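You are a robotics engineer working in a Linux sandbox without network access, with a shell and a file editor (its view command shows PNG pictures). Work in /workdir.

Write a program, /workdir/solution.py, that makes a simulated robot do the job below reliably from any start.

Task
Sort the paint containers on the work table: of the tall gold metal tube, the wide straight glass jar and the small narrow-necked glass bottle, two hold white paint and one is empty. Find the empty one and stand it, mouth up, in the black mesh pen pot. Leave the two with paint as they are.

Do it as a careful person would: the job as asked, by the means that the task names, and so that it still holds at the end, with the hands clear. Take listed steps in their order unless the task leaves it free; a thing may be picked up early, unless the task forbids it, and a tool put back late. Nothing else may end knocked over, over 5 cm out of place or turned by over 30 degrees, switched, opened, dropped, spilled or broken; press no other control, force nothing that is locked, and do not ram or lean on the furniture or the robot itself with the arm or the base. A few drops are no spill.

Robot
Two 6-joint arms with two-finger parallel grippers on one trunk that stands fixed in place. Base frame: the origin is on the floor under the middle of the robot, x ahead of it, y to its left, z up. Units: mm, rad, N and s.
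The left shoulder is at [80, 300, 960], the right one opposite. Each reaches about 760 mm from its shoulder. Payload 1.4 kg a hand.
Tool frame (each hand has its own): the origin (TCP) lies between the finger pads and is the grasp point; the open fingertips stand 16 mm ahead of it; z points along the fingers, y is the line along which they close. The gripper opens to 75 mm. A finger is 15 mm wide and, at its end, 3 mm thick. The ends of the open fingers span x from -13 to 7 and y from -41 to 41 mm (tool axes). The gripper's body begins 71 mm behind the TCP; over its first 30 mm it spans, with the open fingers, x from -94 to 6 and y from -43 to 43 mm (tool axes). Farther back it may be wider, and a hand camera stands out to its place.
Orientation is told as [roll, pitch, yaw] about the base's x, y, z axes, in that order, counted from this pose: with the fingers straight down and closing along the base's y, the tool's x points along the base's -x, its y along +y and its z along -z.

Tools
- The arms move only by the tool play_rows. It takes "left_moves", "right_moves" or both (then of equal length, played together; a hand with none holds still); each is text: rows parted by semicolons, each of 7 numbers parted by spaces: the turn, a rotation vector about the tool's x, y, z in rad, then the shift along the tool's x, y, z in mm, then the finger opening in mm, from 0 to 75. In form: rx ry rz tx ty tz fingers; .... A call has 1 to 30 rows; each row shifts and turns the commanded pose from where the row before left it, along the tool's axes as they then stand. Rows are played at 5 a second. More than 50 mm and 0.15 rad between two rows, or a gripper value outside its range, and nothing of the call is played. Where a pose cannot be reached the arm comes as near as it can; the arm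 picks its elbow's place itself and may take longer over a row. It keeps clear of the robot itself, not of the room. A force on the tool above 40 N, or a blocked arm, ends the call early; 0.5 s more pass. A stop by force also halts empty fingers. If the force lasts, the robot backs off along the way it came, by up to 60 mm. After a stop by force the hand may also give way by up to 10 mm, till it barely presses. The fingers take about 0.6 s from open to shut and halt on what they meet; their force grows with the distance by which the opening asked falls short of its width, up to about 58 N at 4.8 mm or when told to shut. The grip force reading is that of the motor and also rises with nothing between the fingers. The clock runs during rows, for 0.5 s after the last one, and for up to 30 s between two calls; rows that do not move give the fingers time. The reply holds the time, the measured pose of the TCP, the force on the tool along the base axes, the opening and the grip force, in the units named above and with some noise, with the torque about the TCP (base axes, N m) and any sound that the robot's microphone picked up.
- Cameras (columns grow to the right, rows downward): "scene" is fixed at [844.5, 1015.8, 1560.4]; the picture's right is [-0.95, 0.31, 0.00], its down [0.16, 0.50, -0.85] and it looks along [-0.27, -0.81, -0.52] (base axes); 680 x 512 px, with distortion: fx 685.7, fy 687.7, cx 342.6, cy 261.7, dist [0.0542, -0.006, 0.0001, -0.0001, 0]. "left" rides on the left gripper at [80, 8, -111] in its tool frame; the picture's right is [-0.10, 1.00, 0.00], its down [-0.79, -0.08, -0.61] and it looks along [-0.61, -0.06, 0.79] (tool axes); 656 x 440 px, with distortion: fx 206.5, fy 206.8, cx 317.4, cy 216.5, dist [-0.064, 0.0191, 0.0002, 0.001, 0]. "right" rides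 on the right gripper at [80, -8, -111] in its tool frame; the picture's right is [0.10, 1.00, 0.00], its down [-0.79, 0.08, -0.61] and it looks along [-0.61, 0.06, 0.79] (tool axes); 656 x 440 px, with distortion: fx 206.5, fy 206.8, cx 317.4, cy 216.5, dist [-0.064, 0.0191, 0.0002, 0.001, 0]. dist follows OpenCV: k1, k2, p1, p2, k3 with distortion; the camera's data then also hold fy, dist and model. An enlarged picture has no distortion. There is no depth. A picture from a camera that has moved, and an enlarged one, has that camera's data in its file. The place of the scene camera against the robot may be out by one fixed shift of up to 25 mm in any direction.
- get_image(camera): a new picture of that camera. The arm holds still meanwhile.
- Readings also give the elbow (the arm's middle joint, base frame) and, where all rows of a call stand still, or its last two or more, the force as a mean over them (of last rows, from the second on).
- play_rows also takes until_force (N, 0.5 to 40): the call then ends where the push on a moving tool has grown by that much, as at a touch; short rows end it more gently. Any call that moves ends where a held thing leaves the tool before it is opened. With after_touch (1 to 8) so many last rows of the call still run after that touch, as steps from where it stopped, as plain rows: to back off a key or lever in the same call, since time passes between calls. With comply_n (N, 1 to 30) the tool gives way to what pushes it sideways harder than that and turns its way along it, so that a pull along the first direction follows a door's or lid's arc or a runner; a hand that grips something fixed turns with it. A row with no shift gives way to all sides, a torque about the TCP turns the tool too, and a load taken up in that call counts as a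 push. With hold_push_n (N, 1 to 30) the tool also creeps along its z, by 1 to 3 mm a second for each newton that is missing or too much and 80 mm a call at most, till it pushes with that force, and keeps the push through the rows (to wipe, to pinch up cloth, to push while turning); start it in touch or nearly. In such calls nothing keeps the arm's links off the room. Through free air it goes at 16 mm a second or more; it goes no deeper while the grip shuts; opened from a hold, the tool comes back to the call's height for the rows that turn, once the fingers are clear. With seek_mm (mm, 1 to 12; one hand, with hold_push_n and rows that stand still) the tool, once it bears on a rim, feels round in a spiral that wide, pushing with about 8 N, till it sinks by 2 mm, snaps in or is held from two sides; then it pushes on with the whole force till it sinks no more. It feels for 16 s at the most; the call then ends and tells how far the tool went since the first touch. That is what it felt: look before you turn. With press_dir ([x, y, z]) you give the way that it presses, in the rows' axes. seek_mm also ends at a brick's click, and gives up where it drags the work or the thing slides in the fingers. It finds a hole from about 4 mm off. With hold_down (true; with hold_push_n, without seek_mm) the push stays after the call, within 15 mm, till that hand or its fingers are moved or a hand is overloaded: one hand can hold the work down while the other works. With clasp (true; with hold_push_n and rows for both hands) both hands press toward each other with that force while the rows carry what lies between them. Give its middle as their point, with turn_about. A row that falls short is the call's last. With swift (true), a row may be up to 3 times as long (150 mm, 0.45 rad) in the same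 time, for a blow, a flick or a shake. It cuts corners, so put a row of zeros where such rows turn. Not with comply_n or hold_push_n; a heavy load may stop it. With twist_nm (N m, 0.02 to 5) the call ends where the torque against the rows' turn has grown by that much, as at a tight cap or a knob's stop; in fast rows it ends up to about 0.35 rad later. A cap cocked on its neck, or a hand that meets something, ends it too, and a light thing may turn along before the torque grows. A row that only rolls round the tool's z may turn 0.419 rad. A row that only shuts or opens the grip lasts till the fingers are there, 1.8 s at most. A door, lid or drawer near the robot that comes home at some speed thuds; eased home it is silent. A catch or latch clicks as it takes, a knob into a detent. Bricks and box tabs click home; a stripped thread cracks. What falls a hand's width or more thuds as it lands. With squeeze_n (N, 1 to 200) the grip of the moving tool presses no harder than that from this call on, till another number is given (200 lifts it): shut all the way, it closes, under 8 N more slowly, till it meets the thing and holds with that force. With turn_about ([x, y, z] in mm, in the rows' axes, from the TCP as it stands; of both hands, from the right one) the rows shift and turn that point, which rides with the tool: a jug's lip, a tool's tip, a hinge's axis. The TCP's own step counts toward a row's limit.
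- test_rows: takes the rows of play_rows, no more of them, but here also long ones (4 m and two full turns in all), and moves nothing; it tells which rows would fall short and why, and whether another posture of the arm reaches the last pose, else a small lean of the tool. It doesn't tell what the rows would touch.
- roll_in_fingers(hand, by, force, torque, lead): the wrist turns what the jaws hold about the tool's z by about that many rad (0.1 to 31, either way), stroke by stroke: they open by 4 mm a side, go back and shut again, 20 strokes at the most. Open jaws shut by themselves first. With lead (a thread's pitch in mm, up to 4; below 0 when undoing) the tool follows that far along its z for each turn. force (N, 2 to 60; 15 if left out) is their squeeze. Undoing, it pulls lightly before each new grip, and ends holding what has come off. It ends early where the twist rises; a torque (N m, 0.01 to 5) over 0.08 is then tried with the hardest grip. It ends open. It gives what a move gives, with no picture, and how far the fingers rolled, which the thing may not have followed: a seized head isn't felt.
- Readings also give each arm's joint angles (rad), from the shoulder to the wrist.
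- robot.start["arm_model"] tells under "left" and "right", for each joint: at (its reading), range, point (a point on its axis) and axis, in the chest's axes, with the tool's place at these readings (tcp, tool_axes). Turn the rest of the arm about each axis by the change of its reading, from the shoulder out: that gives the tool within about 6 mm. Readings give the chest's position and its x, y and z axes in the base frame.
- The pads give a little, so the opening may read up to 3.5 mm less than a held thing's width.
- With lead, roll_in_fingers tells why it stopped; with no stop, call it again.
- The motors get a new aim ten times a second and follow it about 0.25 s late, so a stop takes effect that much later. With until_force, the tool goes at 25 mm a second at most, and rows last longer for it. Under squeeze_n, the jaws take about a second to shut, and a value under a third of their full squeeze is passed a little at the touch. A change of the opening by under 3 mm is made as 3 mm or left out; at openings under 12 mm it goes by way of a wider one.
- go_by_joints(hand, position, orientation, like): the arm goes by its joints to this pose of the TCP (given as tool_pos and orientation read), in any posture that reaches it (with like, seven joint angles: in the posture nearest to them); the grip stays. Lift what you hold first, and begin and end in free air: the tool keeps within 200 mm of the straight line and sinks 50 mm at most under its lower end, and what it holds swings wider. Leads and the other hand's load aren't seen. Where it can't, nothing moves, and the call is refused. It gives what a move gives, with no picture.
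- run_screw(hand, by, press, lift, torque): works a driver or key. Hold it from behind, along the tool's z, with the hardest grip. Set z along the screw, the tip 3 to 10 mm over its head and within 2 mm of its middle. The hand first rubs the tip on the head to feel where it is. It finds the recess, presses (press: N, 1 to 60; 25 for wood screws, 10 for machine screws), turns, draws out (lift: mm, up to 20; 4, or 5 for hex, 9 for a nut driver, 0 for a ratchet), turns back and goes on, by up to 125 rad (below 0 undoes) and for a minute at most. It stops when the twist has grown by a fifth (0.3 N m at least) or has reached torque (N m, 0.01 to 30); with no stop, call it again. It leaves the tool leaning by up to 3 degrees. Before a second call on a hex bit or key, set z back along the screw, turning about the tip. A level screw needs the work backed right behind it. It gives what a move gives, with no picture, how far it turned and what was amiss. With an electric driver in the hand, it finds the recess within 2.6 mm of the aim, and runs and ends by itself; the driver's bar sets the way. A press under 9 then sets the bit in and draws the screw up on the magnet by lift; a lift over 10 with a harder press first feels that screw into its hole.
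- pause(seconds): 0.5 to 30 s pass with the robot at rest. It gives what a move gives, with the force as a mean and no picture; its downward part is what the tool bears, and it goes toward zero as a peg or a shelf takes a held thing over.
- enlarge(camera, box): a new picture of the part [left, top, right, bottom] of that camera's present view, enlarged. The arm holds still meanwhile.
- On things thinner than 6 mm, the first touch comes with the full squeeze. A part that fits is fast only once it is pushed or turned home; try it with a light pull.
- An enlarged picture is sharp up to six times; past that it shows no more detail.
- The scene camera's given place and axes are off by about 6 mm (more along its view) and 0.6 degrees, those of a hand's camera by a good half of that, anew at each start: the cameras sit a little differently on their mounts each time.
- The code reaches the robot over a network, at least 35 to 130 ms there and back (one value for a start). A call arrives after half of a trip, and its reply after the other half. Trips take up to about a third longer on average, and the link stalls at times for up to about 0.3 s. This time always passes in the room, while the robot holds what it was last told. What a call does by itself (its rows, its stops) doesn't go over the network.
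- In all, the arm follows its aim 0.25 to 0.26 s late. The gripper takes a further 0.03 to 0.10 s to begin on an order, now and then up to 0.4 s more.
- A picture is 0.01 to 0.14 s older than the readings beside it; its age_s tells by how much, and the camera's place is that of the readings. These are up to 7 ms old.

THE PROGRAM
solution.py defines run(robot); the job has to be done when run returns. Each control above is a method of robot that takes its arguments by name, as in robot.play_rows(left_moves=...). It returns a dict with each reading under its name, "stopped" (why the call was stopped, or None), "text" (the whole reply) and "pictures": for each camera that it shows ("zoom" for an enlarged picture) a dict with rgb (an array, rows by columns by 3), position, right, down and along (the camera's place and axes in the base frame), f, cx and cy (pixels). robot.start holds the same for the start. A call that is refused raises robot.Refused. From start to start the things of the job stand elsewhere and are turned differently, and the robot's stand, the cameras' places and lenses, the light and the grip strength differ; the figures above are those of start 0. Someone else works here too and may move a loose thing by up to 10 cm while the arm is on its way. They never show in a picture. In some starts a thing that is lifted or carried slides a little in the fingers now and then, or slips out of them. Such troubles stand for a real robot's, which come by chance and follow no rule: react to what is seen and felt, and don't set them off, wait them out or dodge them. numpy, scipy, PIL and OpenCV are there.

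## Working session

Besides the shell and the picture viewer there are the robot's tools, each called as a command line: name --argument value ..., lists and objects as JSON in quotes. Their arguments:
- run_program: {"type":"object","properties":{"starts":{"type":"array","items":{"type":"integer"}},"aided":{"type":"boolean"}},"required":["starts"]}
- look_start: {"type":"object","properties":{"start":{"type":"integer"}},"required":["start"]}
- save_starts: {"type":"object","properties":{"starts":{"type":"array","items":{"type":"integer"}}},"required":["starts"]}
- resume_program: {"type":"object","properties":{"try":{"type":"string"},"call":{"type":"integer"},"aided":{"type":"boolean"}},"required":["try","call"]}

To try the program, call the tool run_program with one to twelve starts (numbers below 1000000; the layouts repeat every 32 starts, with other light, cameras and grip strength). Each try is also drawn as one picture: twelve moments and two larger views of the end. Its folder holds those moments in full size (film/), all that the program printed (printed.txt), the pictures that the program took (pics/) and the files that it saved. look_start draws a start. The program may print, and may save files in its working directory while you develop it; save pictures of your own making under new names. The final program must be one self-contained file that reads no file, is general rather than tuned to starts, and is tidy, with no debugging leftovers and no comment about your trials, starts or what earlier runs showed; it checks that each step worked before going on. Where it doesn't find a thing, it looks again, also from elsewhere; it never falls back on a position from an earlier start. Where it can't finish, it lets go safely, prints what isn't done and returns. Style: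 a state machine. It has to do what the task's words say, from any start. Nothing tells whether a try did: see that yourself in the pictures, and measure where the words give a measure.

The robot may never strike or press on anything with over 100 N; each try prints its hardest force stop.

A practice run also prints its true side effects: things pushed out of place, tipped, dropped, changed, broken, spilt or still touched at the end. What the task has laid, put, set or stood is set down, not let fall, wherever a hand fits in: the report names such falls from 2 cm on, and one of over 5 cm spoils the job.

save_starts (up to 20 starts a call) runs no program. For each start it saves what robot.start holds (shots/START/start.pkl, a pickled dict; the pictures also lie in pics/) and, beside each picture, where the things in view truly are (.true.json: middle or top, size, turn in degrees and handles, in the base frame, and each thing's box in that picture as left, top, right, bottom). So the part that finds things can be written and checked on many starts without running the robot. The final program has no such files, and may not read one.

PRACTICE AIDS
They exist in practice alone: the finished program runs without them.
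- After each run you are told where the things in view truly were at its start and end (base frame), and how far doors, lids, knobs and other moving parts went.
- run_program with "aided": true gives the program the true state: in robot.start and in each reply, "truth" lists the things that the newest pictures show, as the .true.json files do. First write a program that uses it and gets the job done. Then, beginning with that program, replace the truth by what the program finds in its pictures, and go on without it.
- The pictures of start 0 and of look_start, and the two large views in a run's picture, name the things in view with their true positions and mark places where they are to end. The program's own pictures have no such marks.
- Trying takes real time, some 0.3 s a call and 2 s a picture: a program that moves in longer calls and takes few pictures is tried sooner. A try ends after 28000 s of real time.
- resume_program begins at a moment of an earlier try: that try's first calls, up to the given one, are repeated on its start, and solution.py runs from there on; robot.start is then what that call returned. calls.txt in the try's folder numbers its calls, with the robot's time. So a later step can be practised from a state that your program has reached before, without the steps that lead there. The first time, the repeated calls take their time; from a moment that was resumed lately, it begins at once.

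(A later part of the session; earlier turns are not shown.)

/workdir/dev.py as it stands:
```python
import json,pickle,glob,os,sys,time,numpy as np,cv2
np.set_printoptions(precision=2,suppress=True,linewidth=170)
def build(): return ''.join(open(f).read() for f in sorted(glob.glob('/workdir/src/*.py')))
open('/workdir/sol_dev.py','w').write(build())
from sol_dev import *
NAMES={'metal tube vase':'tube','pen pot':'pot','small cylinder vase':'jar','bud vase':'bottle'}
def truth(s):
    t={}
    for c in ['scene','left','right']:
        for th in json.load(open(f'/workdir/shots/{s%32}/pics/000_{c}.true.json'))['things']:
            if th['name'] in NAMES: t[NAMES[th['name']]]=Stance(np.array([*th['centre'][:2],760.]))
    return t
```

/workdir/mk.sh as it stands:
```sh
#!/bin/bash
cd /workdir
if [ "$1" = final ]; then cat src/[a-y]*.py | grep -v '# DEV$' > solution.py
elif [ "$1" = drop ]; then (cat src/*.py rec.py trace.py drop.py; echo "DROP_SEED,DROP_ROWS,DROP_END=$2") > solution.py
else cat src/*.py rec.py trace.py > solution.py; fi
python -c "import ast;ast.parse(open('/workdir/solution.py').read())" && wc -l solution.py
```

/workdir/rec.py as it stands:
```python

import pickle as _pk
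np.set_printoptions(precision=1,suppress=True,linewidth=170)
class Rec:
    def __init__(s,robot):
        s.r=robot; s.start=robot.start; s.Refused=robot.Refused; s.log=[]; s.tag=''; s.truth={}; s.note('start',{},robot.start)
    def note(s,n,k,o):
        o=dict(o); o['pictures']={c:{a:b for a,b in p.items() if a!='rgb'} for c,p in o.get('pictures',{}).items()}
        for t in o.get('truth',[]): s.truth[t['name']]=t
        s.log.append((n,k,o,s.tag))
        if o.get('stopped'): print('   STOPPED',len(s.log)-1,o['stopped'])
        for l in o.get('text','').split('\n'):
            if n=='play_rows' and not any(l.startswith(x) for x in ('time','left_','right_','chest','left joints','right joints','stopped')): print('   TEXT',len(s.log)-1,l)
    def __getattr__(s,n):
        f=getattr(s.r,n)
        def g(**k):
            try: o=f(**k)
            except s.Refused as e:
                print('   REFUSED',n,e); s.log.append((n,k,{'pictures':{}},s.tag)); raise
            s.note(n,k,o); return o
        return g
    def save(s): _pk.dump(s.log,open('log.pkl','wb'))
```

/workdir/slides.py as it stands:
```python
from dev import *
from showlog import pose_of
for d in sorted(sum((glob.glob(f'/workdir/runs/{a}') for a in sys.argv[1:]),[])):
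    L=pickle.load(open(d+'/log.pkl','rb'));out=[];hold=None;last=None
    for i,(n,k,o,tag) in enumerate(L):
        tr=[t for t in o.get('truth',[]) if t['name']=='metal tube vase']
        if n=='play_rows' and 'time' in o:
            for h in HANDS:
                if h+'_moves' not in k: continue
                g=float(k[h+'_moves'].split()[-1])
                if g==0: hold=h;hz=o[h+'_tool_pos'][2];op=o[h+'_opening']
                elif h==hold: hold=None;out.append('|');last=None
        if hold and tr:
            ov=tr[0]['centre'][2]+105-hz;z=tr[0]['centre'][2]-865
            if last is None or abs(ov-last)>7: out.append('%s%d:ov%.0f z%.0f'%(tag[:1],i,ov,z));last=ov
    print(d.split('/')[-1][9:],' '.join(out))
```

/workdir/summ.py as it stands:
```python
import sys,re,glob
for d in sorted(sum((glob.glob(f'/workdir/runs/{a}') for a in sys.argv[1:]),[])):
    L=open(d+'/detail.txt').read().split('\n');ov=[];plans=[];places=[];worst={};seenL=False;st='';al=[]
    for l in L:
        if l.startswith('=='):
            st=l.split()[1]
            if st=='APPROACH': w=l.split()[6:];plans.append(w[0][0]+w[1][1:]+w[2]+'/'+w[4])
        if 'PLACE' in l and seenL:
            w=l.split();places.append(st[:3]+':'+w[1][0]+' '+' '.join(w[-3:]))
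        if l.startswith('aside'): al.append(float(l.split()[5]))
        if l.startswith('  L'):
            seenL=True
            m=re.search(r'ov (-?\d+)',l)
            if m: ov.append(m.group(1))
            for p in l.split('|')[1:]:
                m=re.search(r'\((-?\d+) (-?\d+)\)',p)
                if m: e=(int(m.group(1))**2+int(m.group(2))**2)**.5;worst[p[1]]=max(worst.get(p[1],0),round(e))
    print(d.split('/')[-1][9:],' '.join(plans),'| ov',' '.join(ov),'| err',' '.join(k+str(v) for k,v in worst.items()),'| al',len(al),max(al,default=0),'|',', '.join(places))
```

run_program --starts '[42,43,44,46,47,48,49,51,52,53,54,55]' --aided true

```text
start 42: the program ran to its end; ended at 61 s after 72 calls; force stops 0; side effects: none; picture: runs/012_start42/film.png
truly, at the start (base frame, mm): metal tube vase middle [589.0, 20.0, 865.0], turned -17.0 degrees; pen pot middle [690.0, -53.0, 809.0], turned 164.0 degrees; bud vase middle [487.0, 14.0, 835.0], turned 151.0 degrees; small cylinder vase middle [546.0, 294.0, 837.0], turned -161.0 degrees; stapler arm middle [650.0, -251.0, 801.0], turned to -0.0 degrees (shut 0.0, open 9.0); stapler middle [650.0, -250.0, 776.0], turned -96.0 degrees; message card middle [720.0, 220.0, 760.0], its own corners [[779.0, 264.0, 760.0], [653.0, 251.0, 760.0], [661.0, 176.0, 760.0], [787.0, 189.0, 760.0]], 100% lying open; tape dispenser middle [740.0, -250.0, 796.0], turned -80.0 degrees
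truly, at the end (base frame, mm): metal tube vase middle [701.0, -50.0, 869.0], turned -55.0 degrees; pen pot middle [690.0, -53.0, 809.0], turned 164.0 degrees; bud vase middle [487.0, 14.0, 835.0], turned 151.0 degrees; small cylinder vase middle [546.0, 294.0, 837.0], turned -161.0 degrees; message card middle [720.0, 220.0, 760.0], its own corners [[779.0, 264.0, 760.0], [653.0, 251.0, 760.0], [661.0, 176.0, 760.0], [787.0, 189.0, 760.0]], 100% lying open; stapler arm middle [650.0, -251.0, 801.0], turned to -0.0 degrees (shut 0.0, open 9.0); stapler middle [650.0, -250.0, 776.0], turned -96.0 degrees; coin middle [880.0, 310.0, 761.0], turned -90.0 degrees
truly, parts that move: stapler arm turns from 0 (shut) to 9 (open) degrees: -0 at the start, -0 to -0 on the way, -0 at the end; small spray bottle trigger turns from 0 (shut) to 20 (open) degrees: -0 at the start, -0 to -0 on the way, -0 at the end
Done: the empty tube stands mouth up in the pen pot.
RAI SUR PLA APP REA GRA LIF CAR ALI INS REL VER

start 43: the program ran to its end; ended at 60 s after 70 calls; force stops 0; side effects: none; picture: runs/012_start43/film.png
truly, at the start (base frame, mm): metal tube vase middle [637.0, 121.0, 865.0], turned 84.0 degrees; pen pot middle [606.0, -32.0, 809.0], turned 61.0 degrees; bud vase middle [499.0, -149.0, 835.0], turned 22.0 degrees; small cylinder vase middle [552.0, 271.0, 837.0], turned -15.0 degrees; stapler arm middle [650.0, -201.0, 801.0], turned to -0.0 degrees (shut 0.0, open 9.0); stapler middle [650.0, -200.0, 776.0], turned -96.0 degrees; message card middle [720.0, 270.0, 760.0], its own corners [[779.0, 314.0, 760.0], [653.0, 301.0, 760.0], [661.0, 226.0, 760.0], [787.0, 239.0, 760.0]], 100% lying open; tape dispenser middle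 [740.0, -200.0, 796.0], turned -80.0 degrees
truly, at the end (base frame, mm): metal tube vase middle [609.0, -35.0, 869.0], turned 36.0 degrees; pen pot middle [606.0, -32.0, 809.0], turned 61.0 degrees; bud vase middle [499.0, -149.0, 835.0], turned 22.0 degrees; small cylinder vase middle [552.0, 271.0, 837.0], turned -15.0 degrees; stapler arm middle [650.0, -201.0, 801.0], turned to -0.0 degrees (shut 0.0, open 9.0); stapler middle [650.0, -200.0, 776.0], turned -96.0 degrees; tape dispenser middle [740.0, -200.0, 796.0], turned -80.0 degrees
truly, parts that move: stapler arm turns from 0 (shut) to 9 (open) degrees: -0 at the start, -0 to -0 on the way, -0 at the end; small spray bottle trigger turns from 0 (shut) to 20 (open) degrees: -0 at the start, -0 to -0 on the way, -0 at the end
Done: the empty tube stands mouth up in the pen pot.
RAI SUR PLA APP REA GRA LIF CAR ALI INS REL VER

start 44: the program ran to its end; ended at 60 s after 72 calls; force stops 0; side effects: none; picture: runs/012_start44/film.png
truly, at the start (base frame, mm): metal tube vase middle [537.0, 199.0, 865.0], turned -11.0 degrees; pen pot middle [626.0, 37.0, 809.0], turned 169.0 degrees; bud vase middle [494.0, 87.0, 835.0], turned 161.0 degrees; small cylinder vase middle [580.0, 327.0, 837.0], turned -71.0 degrees; stapler arm middle [650.0, -201.0, 801.0], turned to -0.0 degrees (shut 0.0, open 9.0); stapler middle [650.0, -200.0, 776.0], turned -96.0 degrees; message card middle [720.0, 270.0, 760.0], its own corners [[779.0, 314.0, 760.0], [653.0, 301.0, 760.0], [661.0, 226.0, 760.0], [787.0, 239.0, 760.0]], 100% lying open; tape dispenser middle [740.0, -200.0, 796.0], turned -80.0 degrees
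truly, at the end (base frame, mm): metal tube vase middle [630.0, 34.0, 869.0], turned -41.0 degrees; pen pot middle [626.0, 37.0, 809.0], turned 169.0 degrees; bud vase middle [494.0, 87.0, 835.0], turned 161.0 degrees; small cylinder vase middle [580.0, 327.0, 837.0], turned -71.0 degrees; stapler arm middle [650.0, -201.0, 801.0], turned to -0.0 degrees (shut 0.0, open 9.0); stapler middle [650.0, -200.0, 776.0], turned -96.0 degrees; tape dispenser middle [740.0, -200.0, 796.0], turned -80.0 degrees
truly, parts that move: stapler arm turns from 0 (shut) to 9 (open) degrees: -0 at the start, -0 to -0 on the way, -0 at the end; small spray bottle trigger turns from 0 (shut) to 20 (open) degrees: -0 at the start, -0 to -0 on the way, -0 at the end
Done: the empty tube stands mouth up in the pen pot.
RAI SUR PLA APP REA GRA LIF CAR ALI INS REL VER

start 46: the program ran to its end; ended at 65 s after 76 calls; force stops 0; side effects: none; picture: runs/012_start46/film.png
truly, at the start (base frame, mm): metal tube vase middle [591.0, 31.0, 865.0], turned 0.0 degrees; pen pot middle [696.0, -88.0, 809.0], turned 146.0 degrees; bud vase middle [550.0, -208.0, 835.0], turned -61.0 degrees; small cylinder vase middle [515.0, 340.0, 837.0], turned 25.0 degrees; stapler arm middle [650.0, -251.0, 801.0], turned to -0.0 degrees (shut 0.0, open 9.0); stapler middle [650.0, -250.0, 776.0], turned -96.0 degrees; message card middle [720.0, 220.0, 760.0], its own corners [[779.0, 264.0, 760.0], [653.0, 251.0, 760.0], [661.0, 176.0, 760.0], [787.0, 189.0, 760.0]], 100% lying open; tape dispenser middle [740.0, -250.0, 796.0], turned -80.0 degrees
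truly, at the end (base frame, mm): metal tube vase middle [699.0, -87.0, 869.0], turned -44.0 degrees; pen pot middle [696.0, -88.0, 809.0], turned 146.0 degrees; bud vase middle [550.0, -208.0, 835.0], turned -61.0 degrees; small cylinder vase middle [515.0, 340.0, 837.0], turned 25.0 degrees; message card middle [720.0, 220.0, 760.0], its own corners [[779.0, 264.0, 760.0], [653.0, 251.0, 760.0], [661.0, 176.0, 760.0], [787.0, 189.0, 760.0]], 100% lying open; stapler arm middle [650.0, -251.0, 801.0], turned to -0.0 degrees (shut 0.0, open 9.0); stapler middle [650.0, -250.0, 776.0], turned -96.0 degrees
truly, parts that move: stapler arm turns from 0 (shut) to 9 (open) degrees: -0 at the start, -0 to -0 on the way, -0 at the end; small spray bottle trigger turns from 0 (shut) to 20 (open) degrees: -0 at the start, -0 to -0 on the way, -0 at the end
Done: the empty tube stands mouth up in the pen pot.
RAI SUR PLA APP REA GRA LIF CAR ALI INS REL VER

start 47: the program ran to its end; ended at 70 s after 75 calls; force stops 0; side effects: none; picture: runs/012_start47/film.png
truly, at the start (base frame, mm): metal tube vase middle [517.0, 98.0, 865.0], turned -144.0 degrees; pen pot middle [731.0, 96.0, 809.0], turned 126.0 degrees; bud vase middle [658.0, -103.0, 835.0], turned 89.0 degrees; small cylinder vase middle [507.0, 213.0, 837.0], turned 173.0 degrees; stapler arm middle [650.0, -251.0, 801.0], turned to -0.0 degrees (shut 0.0, open 9.0); stapler middle [650.0, -250.0, 776.0], turned -96.0 degrees; message card middle [720.0, 220.0, 760.0], its own corners [[779.0, 264.0, 760.0], [653.0, 251.0, 760.0], [661.0, 176.0, 760.0], [787.0, 189.0, 760.0]], 100% lying open; tape dispenser middle [740.0, -250.0, 796.0], turned -80.0 degrees
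truly, at the end (base frame, mm): metal tube vase middle [737.0, 94.0, 869.0], turned -168.0 degrees; pen pot middle [731.0, 96.0, 809.0], turned 126.0 degrees; bud vase middle [658.0, -103.0, 835.0], turned 89.0 degrees; small cylinder vase middle [507.0, 213.0, 837.0], turned 173.0 degrees; stapler arm middle [650.0, -251.0, 801.0], turned to -0.0 degrees (shut 0.0, open 9.0); stapler middle [650.0, -250.0, 776.0], turned -96.0 degrees; tape dispenser middle [740.0, -250.0, 796.0], turned -80.0 degrees; ball of twine middle [860.0, -120.0, 795.0], turned -90.0 degrees; small spray bottle trigger middle [911.0, -270.0, 940.0], turned to -0.0 degrees (shut 0.0, open 20.0); small spray bottle middle [880.0, -270.0, 872.0], turned -180.0 degrees; message card middle [720.0, 220.0, 760.0], its own corners [[779.0, 264.0, 760.0], [653.0, 251.0, 760.0], [661.0, 176.0, 760.0], [787.0, 189.0, 760.0]], 100% lying open
truly, parts that move: stapler arm turns from 0 (shut) to 9 (open) degrees: -0 at the start, -0 to -0 on the way, -0 at the end; small spray bottle trigger turns from 0 (shut) to 20 (open) degrees: -0 at the start, -0 to -0 on the way, -0 at the end
Done: the empty tube stands mouth up in the pen pot.
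RAI SUR PLA APP REA GRA LIF CAR ALI INS REL VER

start 48: the program ran to its end; ended at 59 s after 69 calls; force stops 0; side effects: none; picture: runs/012_start48/film.png
truly, at the start (base frame, mm): metal tube vase middle [572.0, 68.0, 865.0], turned 78.0 degrees; pen pot middle [706.0, 41.0, 809.0], turned -101.0 degrees; bud vase middle [505.0, -94.0, 835.0], turned 172.0 degrees; small cylinder vase middle [523.0, 323.0, 837.0], turned 147.0 degrees; stapler arm middle [650.0, -251.0, 801.0], turned to -0.0 degrees (shut 0.0, open 9.0); stapler middle [650.0, -250.0, 776.0], turned -96.0 degrees; message card middle [720.0, 220.0, 760.0], its own corners [[779.0, 264.0, 760.0], [653.0, 251.0, 760.0], [661.0, 176.0, 760.0], [787.0, 189.0, 760.0]], 100% lying open; tape dispenser middle [740.0, -250.0, 796.0], turned -80.0 degrees
truly, at the end (base frame, mm): metal tube vase middle [710.0, 42.0, 869.0], turned 87.0 degrees; pen pot middle [706.0, 41.0, 809.0], turned -101.0 degrees; bud vase middle [505.0, -94.0, 835.0], turned 172.0 degrees; small cylinder vase middle [523.0, 323.0, 837.0], turned 147.0 degrees; stapler arm middle [650.0, -251.0, 801.0], turned to -0.0 degrees (shut 0.0, open 9.0); stapler middle [650.0, -250.0, 776.0], turned -96.0 degrees; tape dispenser middle [740.0, -250.0, 796.0], turned -80.0 degrees
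truly, parts that move: stapler arm turns from 0 (shut) to 9 (open) degrees: -0 at the start, -0 to -0 on the way, -0 at the end; small spray bottle trigger turns from 0 (shut) to 20 (open) degrees: -0 at the start, -0 to -0 on the way, -0 at the end
Done: the empty tube stands mouth up in the pen pot.
RAI SUR PLA APP REA GRA LIF CAR ALI INS REL VER

start 49: the program ran to its end; ended at 66 s after 75 calls; force stops 0; side effects: none; picture: runs/012_start49/film.png
truly, at the start (base frame, mm): metal tube vase middle [491.0, 131.0, 865.0], turned 135.0 degrees; pen pot middle [630.0, -63.0, 809.0], turned -61.0 degrees; bud vase middle [486.0, 26.0, 835.0], turned -34.0 degrees; small cylinder vase middle [506.0, 294.0, 837.0], turned 119.0 degrees; stapler arm middle [650.0, -251.0, 801.0], turned to -0.0 degrees (shut 0.0, open 9.0); stapler middle [650.0, -250.0, 776.0], turned -96.0 degrees; message card middle [720.0, 220.0, 760.0], its own corners [[779.0, 264.0, 760.0], [653.0, 251.0, 760.0], [661.0, 176.0, 760.0], [787.0, 189.0, 760.0]], 100% lying open; tape dispenser middle [740.0, -250.0, 796.0], turned -80.0 degrees
truly, at the end (base frame, mm): metal tube vase middle [635.0, -61.0, 869.0], turned 106.0 degrees; pen pot middle [630.0, -63.0, 809.0], turned -61.0 degrees; bud vase middle [486.0, 26.0, 835.0], turned -34.0 degrees; small cylinder vase middle [506.0, 294.0, 837.0], turned 119.0 degrees; stapler arm middle [650.0, -251.0, 801.0], turned to -0.0 degrees (shut 0.0, open 9.0); stapler middle [650.0, -250.0, 776.0], turned -96.0 degrees
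truly, parts that move: stapler arm turns from 0 (shut) to 9 (open) degrees: -0 at the start, -0 to -0 on the way, -0 at the end; small spray bottle trigger turns from 0 (shut) to 20 (open) degrees: -0 at the start, -0 to -0 on the way, -0 at the end
Done: the empty tube stands mouth up in the pen pot.
RAI SUR PLA APP REA GRA LIF CAR ALI INS REL VER

start 51: the program ran to its end; ended at 70 s after 77 calls; force stops 0; side effects: none; picture: runs/012_start51/film.png
truly, at the start (base frame, mm): metal tube vase middle [735.0, 160.0, 865.0], turned 132.0 degrees; pen pot middle [714.0, -35.0, 809.0], turned -16.0 degrees; bud vase middle [521.0, -179.0, 835.0], turned -53.0 degrees; small cylinder vase middle [511.0, 312.0, 837.0], turned 171.0 degrees; stapler arm middle [650.0, -201.0, 801.0], turned to -0.0 degrees (shut 0.0, open 9.0); stapler middle [650.0, -200.0, 776.0], turned -96.0 degrees; message card middle [720.0, 270.0, 760.0], its own corners [[779.0, 314.0, 760.0], [653.0, 301.0, 760.0], [661.0, 226.0, 760.0], [787.0, 239.0, 760.0]], 100% lying open; tape dispenser middle [740.0, -200.0, 796.0], turned -80.0 degrees
truly, at the end (base frame, mm): metal tube vase middle [720.0, -38.0, 869.0], turned 117.0 degrees; pen pot middle [714.0, -35.0, 809.0], turned -16.0 degrees; bud vase middle [521.0, -179.0, 835.0], turned -53.0 degrees; small cylinder vase middle [511.0, 312.0, 837.0], turned 171.0 degrees; stapler arm middle [650.0, -201.0, 801.0], turned to -0.0 degrees (shut 0.0, open 9.0); stapler middle [650.0, -200.0, 776.0], turned -96.0 degrees; tape dispenser middle [740.0, -200.0, 796.0], turned -80.0 degrees; small spray bottle middle [880.0, -220.0, 872.0], turned -180.0 degrees; small spray bottle trigger middle [911.0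, -220.0, 940.0], turned to -0.0 degrees (shut 0.0, open 20.0); ball of twine middle [860.0, -70.0, 795.0], turned -90.0 degrees
truly, parts that move: stapler arm turns from 0 (shut) to 9 (open) degrees: -0 at the start, -0 to -0 on the way, -0 at the end; small spray bottle trigger turns from 0 (shut) to 20 (open) degrees: -0 at the start, -0 to -0 on the way, -0 at the end
Done: the empty tube stands mouth up in the pen pot.
RAI SUR PLA APP REA GRA LIF CAR ALI INS REL VER

start 52: the program ran to its end; ended at 104 s after 117 calls; force stops 0; side effects: none; picture: runs/012_start52/film.png
truly, at the start (base frame, mm): metal tube vase middle [699.0, 159.0, 865.0], turned -64.0 degrees; pen pot middle [705.0, -16.0, 809.0], turned -121.0 degrees; bud vase middle [539.0, 10.0, 835.0], turned -38.0 degrees; small cylinder vase middle [573.0, 255.0, 837.0], turned 64.0 degrees; stapler arm middle [700.0, -201.0, 801.0], turned to -0.0 degrees (shut 0.0, open 9.0); stapler middle [700.0, -200.0, 776.0], turned -96.0 degrees; message card middle [770.0, 270.0, 760.0], its own corners [[829.0, 314.0, 760.0], [703.0, 301.0, 760.0], [711.0, 226.0, 760.0], [837.0, 239.0, 760.0]], 100% lying open; tape dispenser middle [790.0, -200.0, 796.0], turned -80.0 degrees
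truly, at the end (base frame, mm): metal tube vase middle [711.0, -19.0, 869.0], turned -115.0 degrees; pen pot middle [705.0, -16.0, 809.0], turned -121.0 degrees; bud vase middle [539.0, 10.0, 835.0], turned -38.0 degrees; small cylinder vase middle [573.0, 255.0, 837.0], turned 64.0 degrees; stapler arm middle [700.0, -201.0, 801.0], turned to -0.0 degrees (shut 0.0, open 9.0); stapler middle [700.0, -200.0, 776.0], turned -96.0 degrees; tape dispenser middle [790.0, -200.0, 796.0], turned -80.0 degrees; ball of twine middle [910.0, -70.0, 795.0], turned -90.0 degrees; small spray bottle middle [930.0, -220.0, 872.0], turned -180.0 degrees
truly, parts that move: stapler arm turns from 0 (shut) to 9 (open) degrees: -0 at the start, -0 to -0 on the way, -0 at the end; small spray bottle trigger turns from 0 (shut) to 20 (open) degrees: -0 at the start, -0 to -0 on the way, -0 at the end
   STOPPED 36 stopped in row 4 (left hand): the held thing left the tool; the commanded pose is now the measured one
CARRY was cut short: stopped in row 4 (left hand): the held thing left the tool; the commanded pose is now the measured one
Done: the empty tube stands mouth up in the pen pot.
RAI SUR PLA APP REA GRA LIF CAR REC SUR PLA APP REA GRA LIF CAR ALI INS REL VER

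start 53: the program ran to its end; ended at 68 s after 72 calls; force stops 0; side effects: none; picture: runs/012_start53/film.png
truly, at the start (base frame, mm): metal tube vase middle [520.0, 123.0, 865.0], turned -51.0 degrees; pen pot middle [746.0, 42.0, 809.0], turned -102.0 degrees; bud vase middle [574.0, -111.0, 835.0], turned -47.0 degrees; small cylinder vase middle [629.0, 349.0, 837.0], turned -120.0 degrees; stapler arm middle [650.0, -251.0, 801.0], turned to -0.0 degrees (shut 0.0, open 9.0); stapler middle [650.0, -250.0, 776.0], turned -96.0 degrees; message card middle [720.0, 220.0, 760.0], its own corners [[779.0, 264.0, 760.0], [653.0, 251.0, 760.0], [661.0, 176.0, 760.0], [787.0, 189.0, 760.0]], 100% lying open; tape dispenser middle [740.0, -250.0, 796.0], turned -80.0 degrees
truly, at the end (base frame, mm): metal tube vase middle [752.0, 40.0, 869.0], turned -18.0 degrees; pen pot middle [746.0, 42.0, 809.0], turned -101.0 degrees; bud vase middle [574.0, -111.0, 835.0], turned -47.0 degrees; small cylinder vase middle [629.0, 349.0, 837.0], turned -120.0 degrees; stapler arm middle [650.0, -251.0, 801.0], turned to -0.0 degrees (shut 0.0, open 9.0); stapler middle [650.0, -250.0, 776.0], turned -96.0 degrees; tape dispenser middle [740.0, -250.0, 796.0], turned -80.0 degrees; small spray bottle middle [880.0, -270.0, 872.0], turned -180.0 degrees; ball of twine middle [860.0, -120.0, 795.0], turned -90.0 degrees
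truly, parts that move: stapler arm turns from 0 (shut) to 9 (open) degrees: -0 at the start, -0 to -0 on the way, -0 at the end; small spray bottle trigger turns from 0 (shut) to 20 (open) degrees: -0 at the start, -0 to -0 on the way, -0 at the end
Done: the empty tube stands mouth up in the pen pot.
RAI SUR PLA APP REA GRA LIF CAR ALI INS REL VER

start 54: the program ran to its end; ended at 58 s after 70 calls; force stops 0; side effects: none; picture: runs/012_start54/film.png
truly, at the start (base frame, mm): metal tube vase middle [664.0, 125.0, 865.0], turned -81.0 degrees; pen pot middle [599.0, 26.0, 809.0], turned -96.0 degrees; bud vase middle [527.0, -101.0, 835.0], turned 153.0 degrees; small cylinder vase middle [458.0, 345.0, 837.0], turned -44.0 degrees; stapler arm middle [600.0, -251.0, 801.0], turned to -0.0 degrees (shut 0.0, open 9.0); stapler middle [600.0, -250.0, 776.0], turned -96.0 degrees; tape dispenser middle [690.0, -250.0, 796.0], turned -80.0 degrees; message card middle [670.0, 220.0, 760.0], its own corners [[729.0, 264.0, 760.0], [603.0, 251.0, 760.0], [611.0, 176.0, 760.0], [737.0, 189.0, 760.0]], 100% lying open; small spray bottle middle [830.0, -270.0, 872.0], turned -180.0 degrees
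truly, at the end (base frame, mm): metal tube vase middle [607.0, 21.0, 869.0], turned -92.0 degrees; pen pot middle [599.0, 26.0, 809.0], turned -96.0 degrees; bud vase middle [527.0, -101.0, 835.0], turned 153.0 degrees; small cylinder vase middle [458.0, 345.0, 837.0], turned -44.0 degrees; stapler arm middle [600.0, -251.0, 801.0], turned to -0.0 degrees (shut 0.0, open 9.0); stapler middle [600.0, -250.0, 776.0], turned -96.0 degrees; tape dispenser middle [690.0, -250.0, 796.0], turned -80.0 degrees; message card middle [670.0, 220.0, 760.0], its own corners [[729.0, 264.0, 760.0], [603.0, 251.0, 760.0], [611.0, 176.0, 760.0], [737.0, 189.0, 760.0]], 100% lying open
truly, parts that move: stapler arm turns from 0 (shut) to 9 (open) degrees: -0 at the start, -0 to -0 on the way, -0 at the end; small spray bottle trigger turns from 0 (shut) to 20 (open) degrees: -0 at the start, -0 to -0 on the way, -0 at the end
Done: the empty tube stands mouth up in the pen pot.
RAI SUR PLA APP REA GRA LIF CAR ALI INS REL VER

start 55: the program ran to its end; ended at 64 s after 74 calls; force stops 0; side effects: none; picture: runs/012_start55/film.png
truly, at the start (base frame, mm): metal tube vase middle [563.0, 170.0, 865.0], turned 170.0 degrees; pen pot middle [760.0, 27.0, 809.0], turned -125.0 degrees; bud vase middle [573.0, 47.0, 835.0], turned 19.0 degrees; small cylinder vase middle [602.0, 378.0, 837.0], turned 160.0 degrees; stapler arm middle [700.0, -201.0, 801.0], turned to -0.0 degrees (shut 0.0, open 9.0); stapler middle [700.0, -200.0, 776.0], turned -96.0 degrees; message card middle [770.0, 270.0, 760.0], its own corners [[829.0, 314.0, 760.0], [703.0, 301.0, 760.0], [711.0, 226.0, 760.0], [837.0, 239.0, 760.0]], 100% lying open; tape dispenser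 middle [790.0, -200.0, 796.0], turned -80.0 degrees
truly, at the end (base frame, mm): metal tube vase middle [766.0, 28.0, 869.0], turned 174.0 degrees; pen pot middle [760.0, 27.0, 809.0], turned -125.0 degrees; bud vase middle [573.0, 47.0, 835.0], turned 19.0 degrees; small cylinder vase middle [602.0, 378.0, 837.0], turned 160.0 degrees; stapler arm middle [700.0, -201.0, 801.0], turned to -0.0 degrees (shut 0.0, open 9.0); stapler middle [700.0, -200.0, 776.0], turned -96.0 degrees; tape dispenser middle [790.0, -200.0, 796.0], turned -80.0 degrees; ball of twine middle [910.0, -70.0, 795.0], turned -90.0 degrees; small spray bottle middle [930.0, -220.0, 872.0], turned -180.0 degrees; small spray bottle trigger middle [961.0, -220.0, 940.0], turned to -0.0 degrees (shut 0.0, open 20.0)
truly, parts that move: stapler arm turns from 0 (shut) to 9 (open) degrees: -0 at the start, -0 to -0 on the way, -0 at the end; small spray bottle trigger turns from 0 (shut) to 20 (open) degrees: -0 at the start, -0 to -0 on the way, -0 at the end
Done: the empty tube stands mouth up in the pen pot.
RAI SUR PLA APP REA GRA LIF CAR ALI INS REL VER
```

```bash
cd /workdir; python summ.py '012*'; python slides.py '012*'; cat runs/012_start52/detail.txt; mkdir -p bak/src_03; cp src/*.py bak/src_03/
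```

```text
42 r170p25/10 | ov 46 47 46 46 46 45 45 45 | err t6 b4 j8 p9 | al 2 1.8 | LIF:p s7l5r5 was s7l5
43 l146p15/0 | ov 63 62 52 50 50 49 49 58 | err t10 b11 j9 p10 | al 2 2.1 | 
44 l170p20/7 | ov 40 41 37 38 37 34 35 38 | err t6 b6 j5 p5 | al 2 1.4 | 
46 r146p5/4 | ov 63 64 68 65 65 63 63 65 | err t11 b9 j13 p10 | al 2 1.7 | 
47 l132p15/7 | ov 80 80 78 78 76 75 74 78 | err t11 b12 j9 p13 | al 2 1.6 | 
48 l146p10/4 | ov 62 62 61 59 59 59 59 57 | err t4 b5 j6 p5 | al 2 1.2 | 
49 r170p20/0 | ov 41 41 44 44 39 38 38 38 45 | err t4 b4 j3 p4 | al 2 1.8 | 
51 l146p5/7 | ov 64 61 63 63 64 64 63 67 | err t14 b11 j12 p14 | al 2 1.5 | 
52 l170p15/10 l170p15/10 | ov 41 41 41 41 45 43 43 41 42 48 | err t8 b4 j5 p8 | al 2 1.4 | 
53 l146p5/7 | ov 61 60 57 54 53 52 50 56 | err t5 b4 j11 p9 | al 2 2.2 | 
54 l146p20/0 | ov 65 64 67 68 67 65 67 63 | err t5 b6 j11 p6 | al 2 1.3 | REA:p l6s6 was s6
55 l170p5/10 | ov 42 41 38 34 34 32 32 49 | err t11 b11 j10 p15 | al 2 1.3 | 
42 G28:ov44 z1 |
43 G28:ov60 z0 C39:ov47 z135 |
44 G25:ov35 z0 |
46 G33:ov79 z0 C48:ov72 z141 |
47 G33:ov76 z0 |
48 G26:ov50 z0 |
49 G28:ov34 z0 |
51 G33:ov70 z0 |
52 G29:ov50 z0 C36:ov-30 z2 | G69:ov51 z0 |
53 G29:ov49 z0 |
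54 G28:ov65 z0 |
55 G29:ov27 z0 C40:ov20 z114 |
== RAISE call 0 t 0.0
== SURVEY call 2 t 3.1
   PLACE tube [720. 151. 760.] s8l6 was -
   PLACE bottle [552.   3. 760.] s9l9r9 was -
   PLACE jar [586. 253. 760.] s9l9r8 was -
   PLACE pot [712. -22. 760.] s6l4r5 was -
  L0 c7 | t s8l6   706 156 (7 -3) z0 t0 (0 t0) | b s9l9r9 542 7 (3 -3) | j s9l9r8 578 256 (5 1) | p s6l4r5 711 -22 (6 -6)
== PLAN call 7 t 7.6
== APPROACH call 8 t 14.8 left h170 p15 lean 10
  L1 c12 | t s8l6r7 702 155 (3 -4) z-0 t0 (-0 t0) | b s9l9r5 540 7 (1 -3) | j s9l8r6 575 256 (2 1) | p s6l4r7 707 -21 (2 -5)
  L2 c16 | t s8l8r7 703 157 (4 -2) z-0 t0 (-0 t0) | b r5     541 8 (2 -2) | j s9r6   576 257 (3 2) | p s6l6r7 709 -20 (4 -4)
  L3 c20 | t s8l8r7 702 156 (3 -3) z0 t0 (0 t0) | b r5     540 8 (1 -2) | j s9r7   575 256 (2 1) | p s5l6r7 708 -21 (3 -5)
== REACH call 20 t 21.2
  L4 c24 | t l9s8   702 157 (3 -2) z0 t0 (0 t0) | b        540 8 (1 -2) | j s7     575 256 (2 1) | p l6s5   708 -20 (3 -4)
  L5 c27 | t l8s9   702 157 (3 -2) z0 t0 (0 t0) | b        540 9 (1 -1) | j s7     575 256 (2 1) | p        708 -19 (3 -3)
== GRASP call 27 t 26.2
== LIFT call 29 t 29.5
  L6 c35 | t s8l6r7 700 158 (3 -1) z30 t1 (1 t1) | b        540 9 (1 -1) | j s6r4   575 255 (2 0) | p r8     706 -18 (1 -2) ov 41
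== CARRY call 35 t 33.2
== RECOVER call 36 t 36.4
== SURVEY call 40 t 41.5
  L7 c45 | t s8l5   717 158 (0 -3) z-1 t0 (-1 t0) | b s9l9r9 538 9 (-1 -1) | j s9l9r8 572 256 (-1 1) | p s6l5r6 705 -19 (0 -3)
== PLAN call 45 t 47.2
== APPROACH call 46 t 51.0 left h170 p15 lean 10
  L8 c50 | t s8l5r8 716 158 (-1 -3) z-1 t0 (-1 t0) | b s9l9r8 538 8 (-1 -2) | j s9l8r6 572 256 (-1 1) | p s6l5r7 705 -19 (-0 -3)
  L9 c54 | t s8l8r8 717 158 (0 -3) z-1 t0 (-1 t0) | b r8     538 8 (-1 -2) | j s9r6   572 256 (-1 1) | p s6l6r7 706 -20 (1 -4)
  L10 c58 | t s8l8r9 718 158 (1 -3) z-1 t0 (-1 t0) | b s4r8   538 9 (-1 -1) | j s9r8   573 255 (-0 0) | p s6l6r7 706 -20 (1 -4)
== REACH call 58 t 57.7
  L11 c61 | t l9s9   717 159 (0 -2) z-0 t0 (-0 t0) | b        539 9 (-0 -1) | j s6     573 255 (-0 0) | p l5s3   706 -18 (1 -2)
  L12 c64 | t l9s9   717 159 (0 -2) z-0 t0 (-0 t0) | b        539 9 (-0 -1) | j s7     573 255 (-0 0) | p l4s3   706 -18 (1 -2)
  L13 c67 | t l8s9   717 159 (0 -2) z-0 t0 (-0 t0) | b        539 10 (-0 -0) | j s7     573 255 (-0 0) | p        706 -17 (1 -1)
== GRASP call 67 t 63.1
== LIFT call 69 t 66.2
  L14 c75 | t s8l6r9 716 160 (-0 -1) z32 t1 (0 t1) | b        539 10 (-0 -0) | j s5r6   573 254 (0 -1) | p r8     704 -17 (-1 -1) ov 41
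== CARRY call 75 t 70.2
  L15 c79 | t s8l6r7 710 161 (0 -2) z66 t1 (-0 t1) | b s9r8   539 11 (0 1) | j s9r6   573 255 (-0 0) | p s2r7   706 -18 (1 -2) ov 41
  L16 c83 | t s8l6r7 676 130 (1 -3) z143 t2 (-2 t2) | b s9r8   540 11 (1 1) | j s9r6   573 255 (-0 -0) | p s5r7   706 -18 (1 -2) ov 41
  L17 c87 | t s7l7r7 664 32 (1 0) z156 t9 (0 t10) | b s9r8   540 11 (1 1) | j s9r6   573 255 (0 -0) | p s7r7   707 -19 (2 -3) ov 45
  L18 c91 | t s7l7r7 696 -5 (2 -0) z146 t11 (-1 t11) | b s9r8   540 11 (1 1) | j s9r6   573 254 (0 -1) | p s7r7   707 -19 (2 -3) ov 43
== ALIGN call 91 t 82.5 left h170 p15 lean 10
  L19 c94 | t s7l7r7 695 -5 (1 -0) z146 t11 (-1 t11) | b s9r7   540 11 (1 1) | j r6     573 255 (-0 -0) | p s7r7   706 -19 (1 -3) ov 43
aside 4.1 above 49 doubt 1.4 tilt 1.1
  L20 c98 | t s7l7r8 693 -5 (1 -0) z111 t11 (-2 t10) | b s9r7   540 11 (1 1) | j r5     573 254 (-0 -1) | p s7r7   706 -18 (1 -2) ov 41
aside 2.4 above 13 doubt 1.2 tilt 0.9
== INSERT call 98 t 85.2
  L21 c104 | t s6l7r8 698 -9 (0 -0) z61 t8 (-1 t7) | b s9r7   540 11 (1 1) | j r6     573 255 (-0 -0) | p s8r7   706 -18 (1 -2) ov 42
  L22 c109 | t s3l6r7 703 -17 (0 -2) z11 t5 (5 t5) | b s9r7   541 10 (2 0) | j        573 254 (0 -1) | p s9l6r7 706 -19 (1 -3) ov 48
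== RELEASE call 109 t 93.7
== VERIFY call 113 t 99.7
  L23 c117 | t s7l6r7 711 -22 (-0 -3) z5 t2 (1 t0) | b s9l8r7 539 8 (0 -2) | j        575 259 (2 4) | p s8l7r7 706 -20 (1 -4)
```

View /workdir/runs/012_start52/film.png

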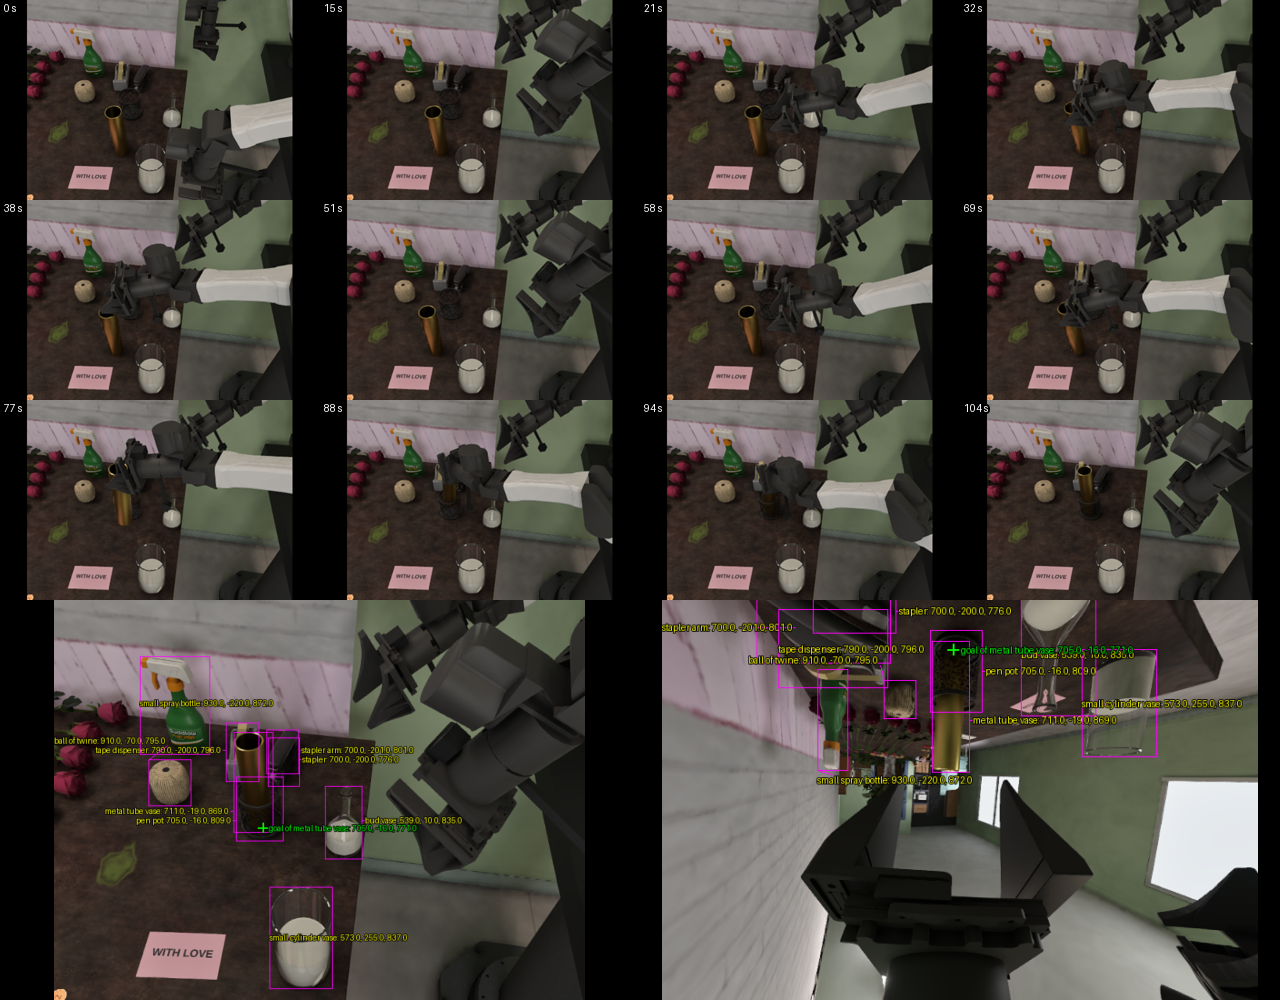

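```bash
cd /workdir; ./mk.sh final; python -m pyflakes solution.py 2>&1 | head; awk 'length>110' solution.py | wc -l; awk 'length>100' solution.py | wc -l; grep -n "DEV\|open(\|truth" solution.py; ls runs | sed 's/_start.*//' | uniq -c
```

```text
1377 solution.py
python3.13: No module named pyflakes
6
39
      1 003
      3 004
      3 005
      8 006
      2 007
     12 008
     12 009
     12 010
     10 011
     12 012
```

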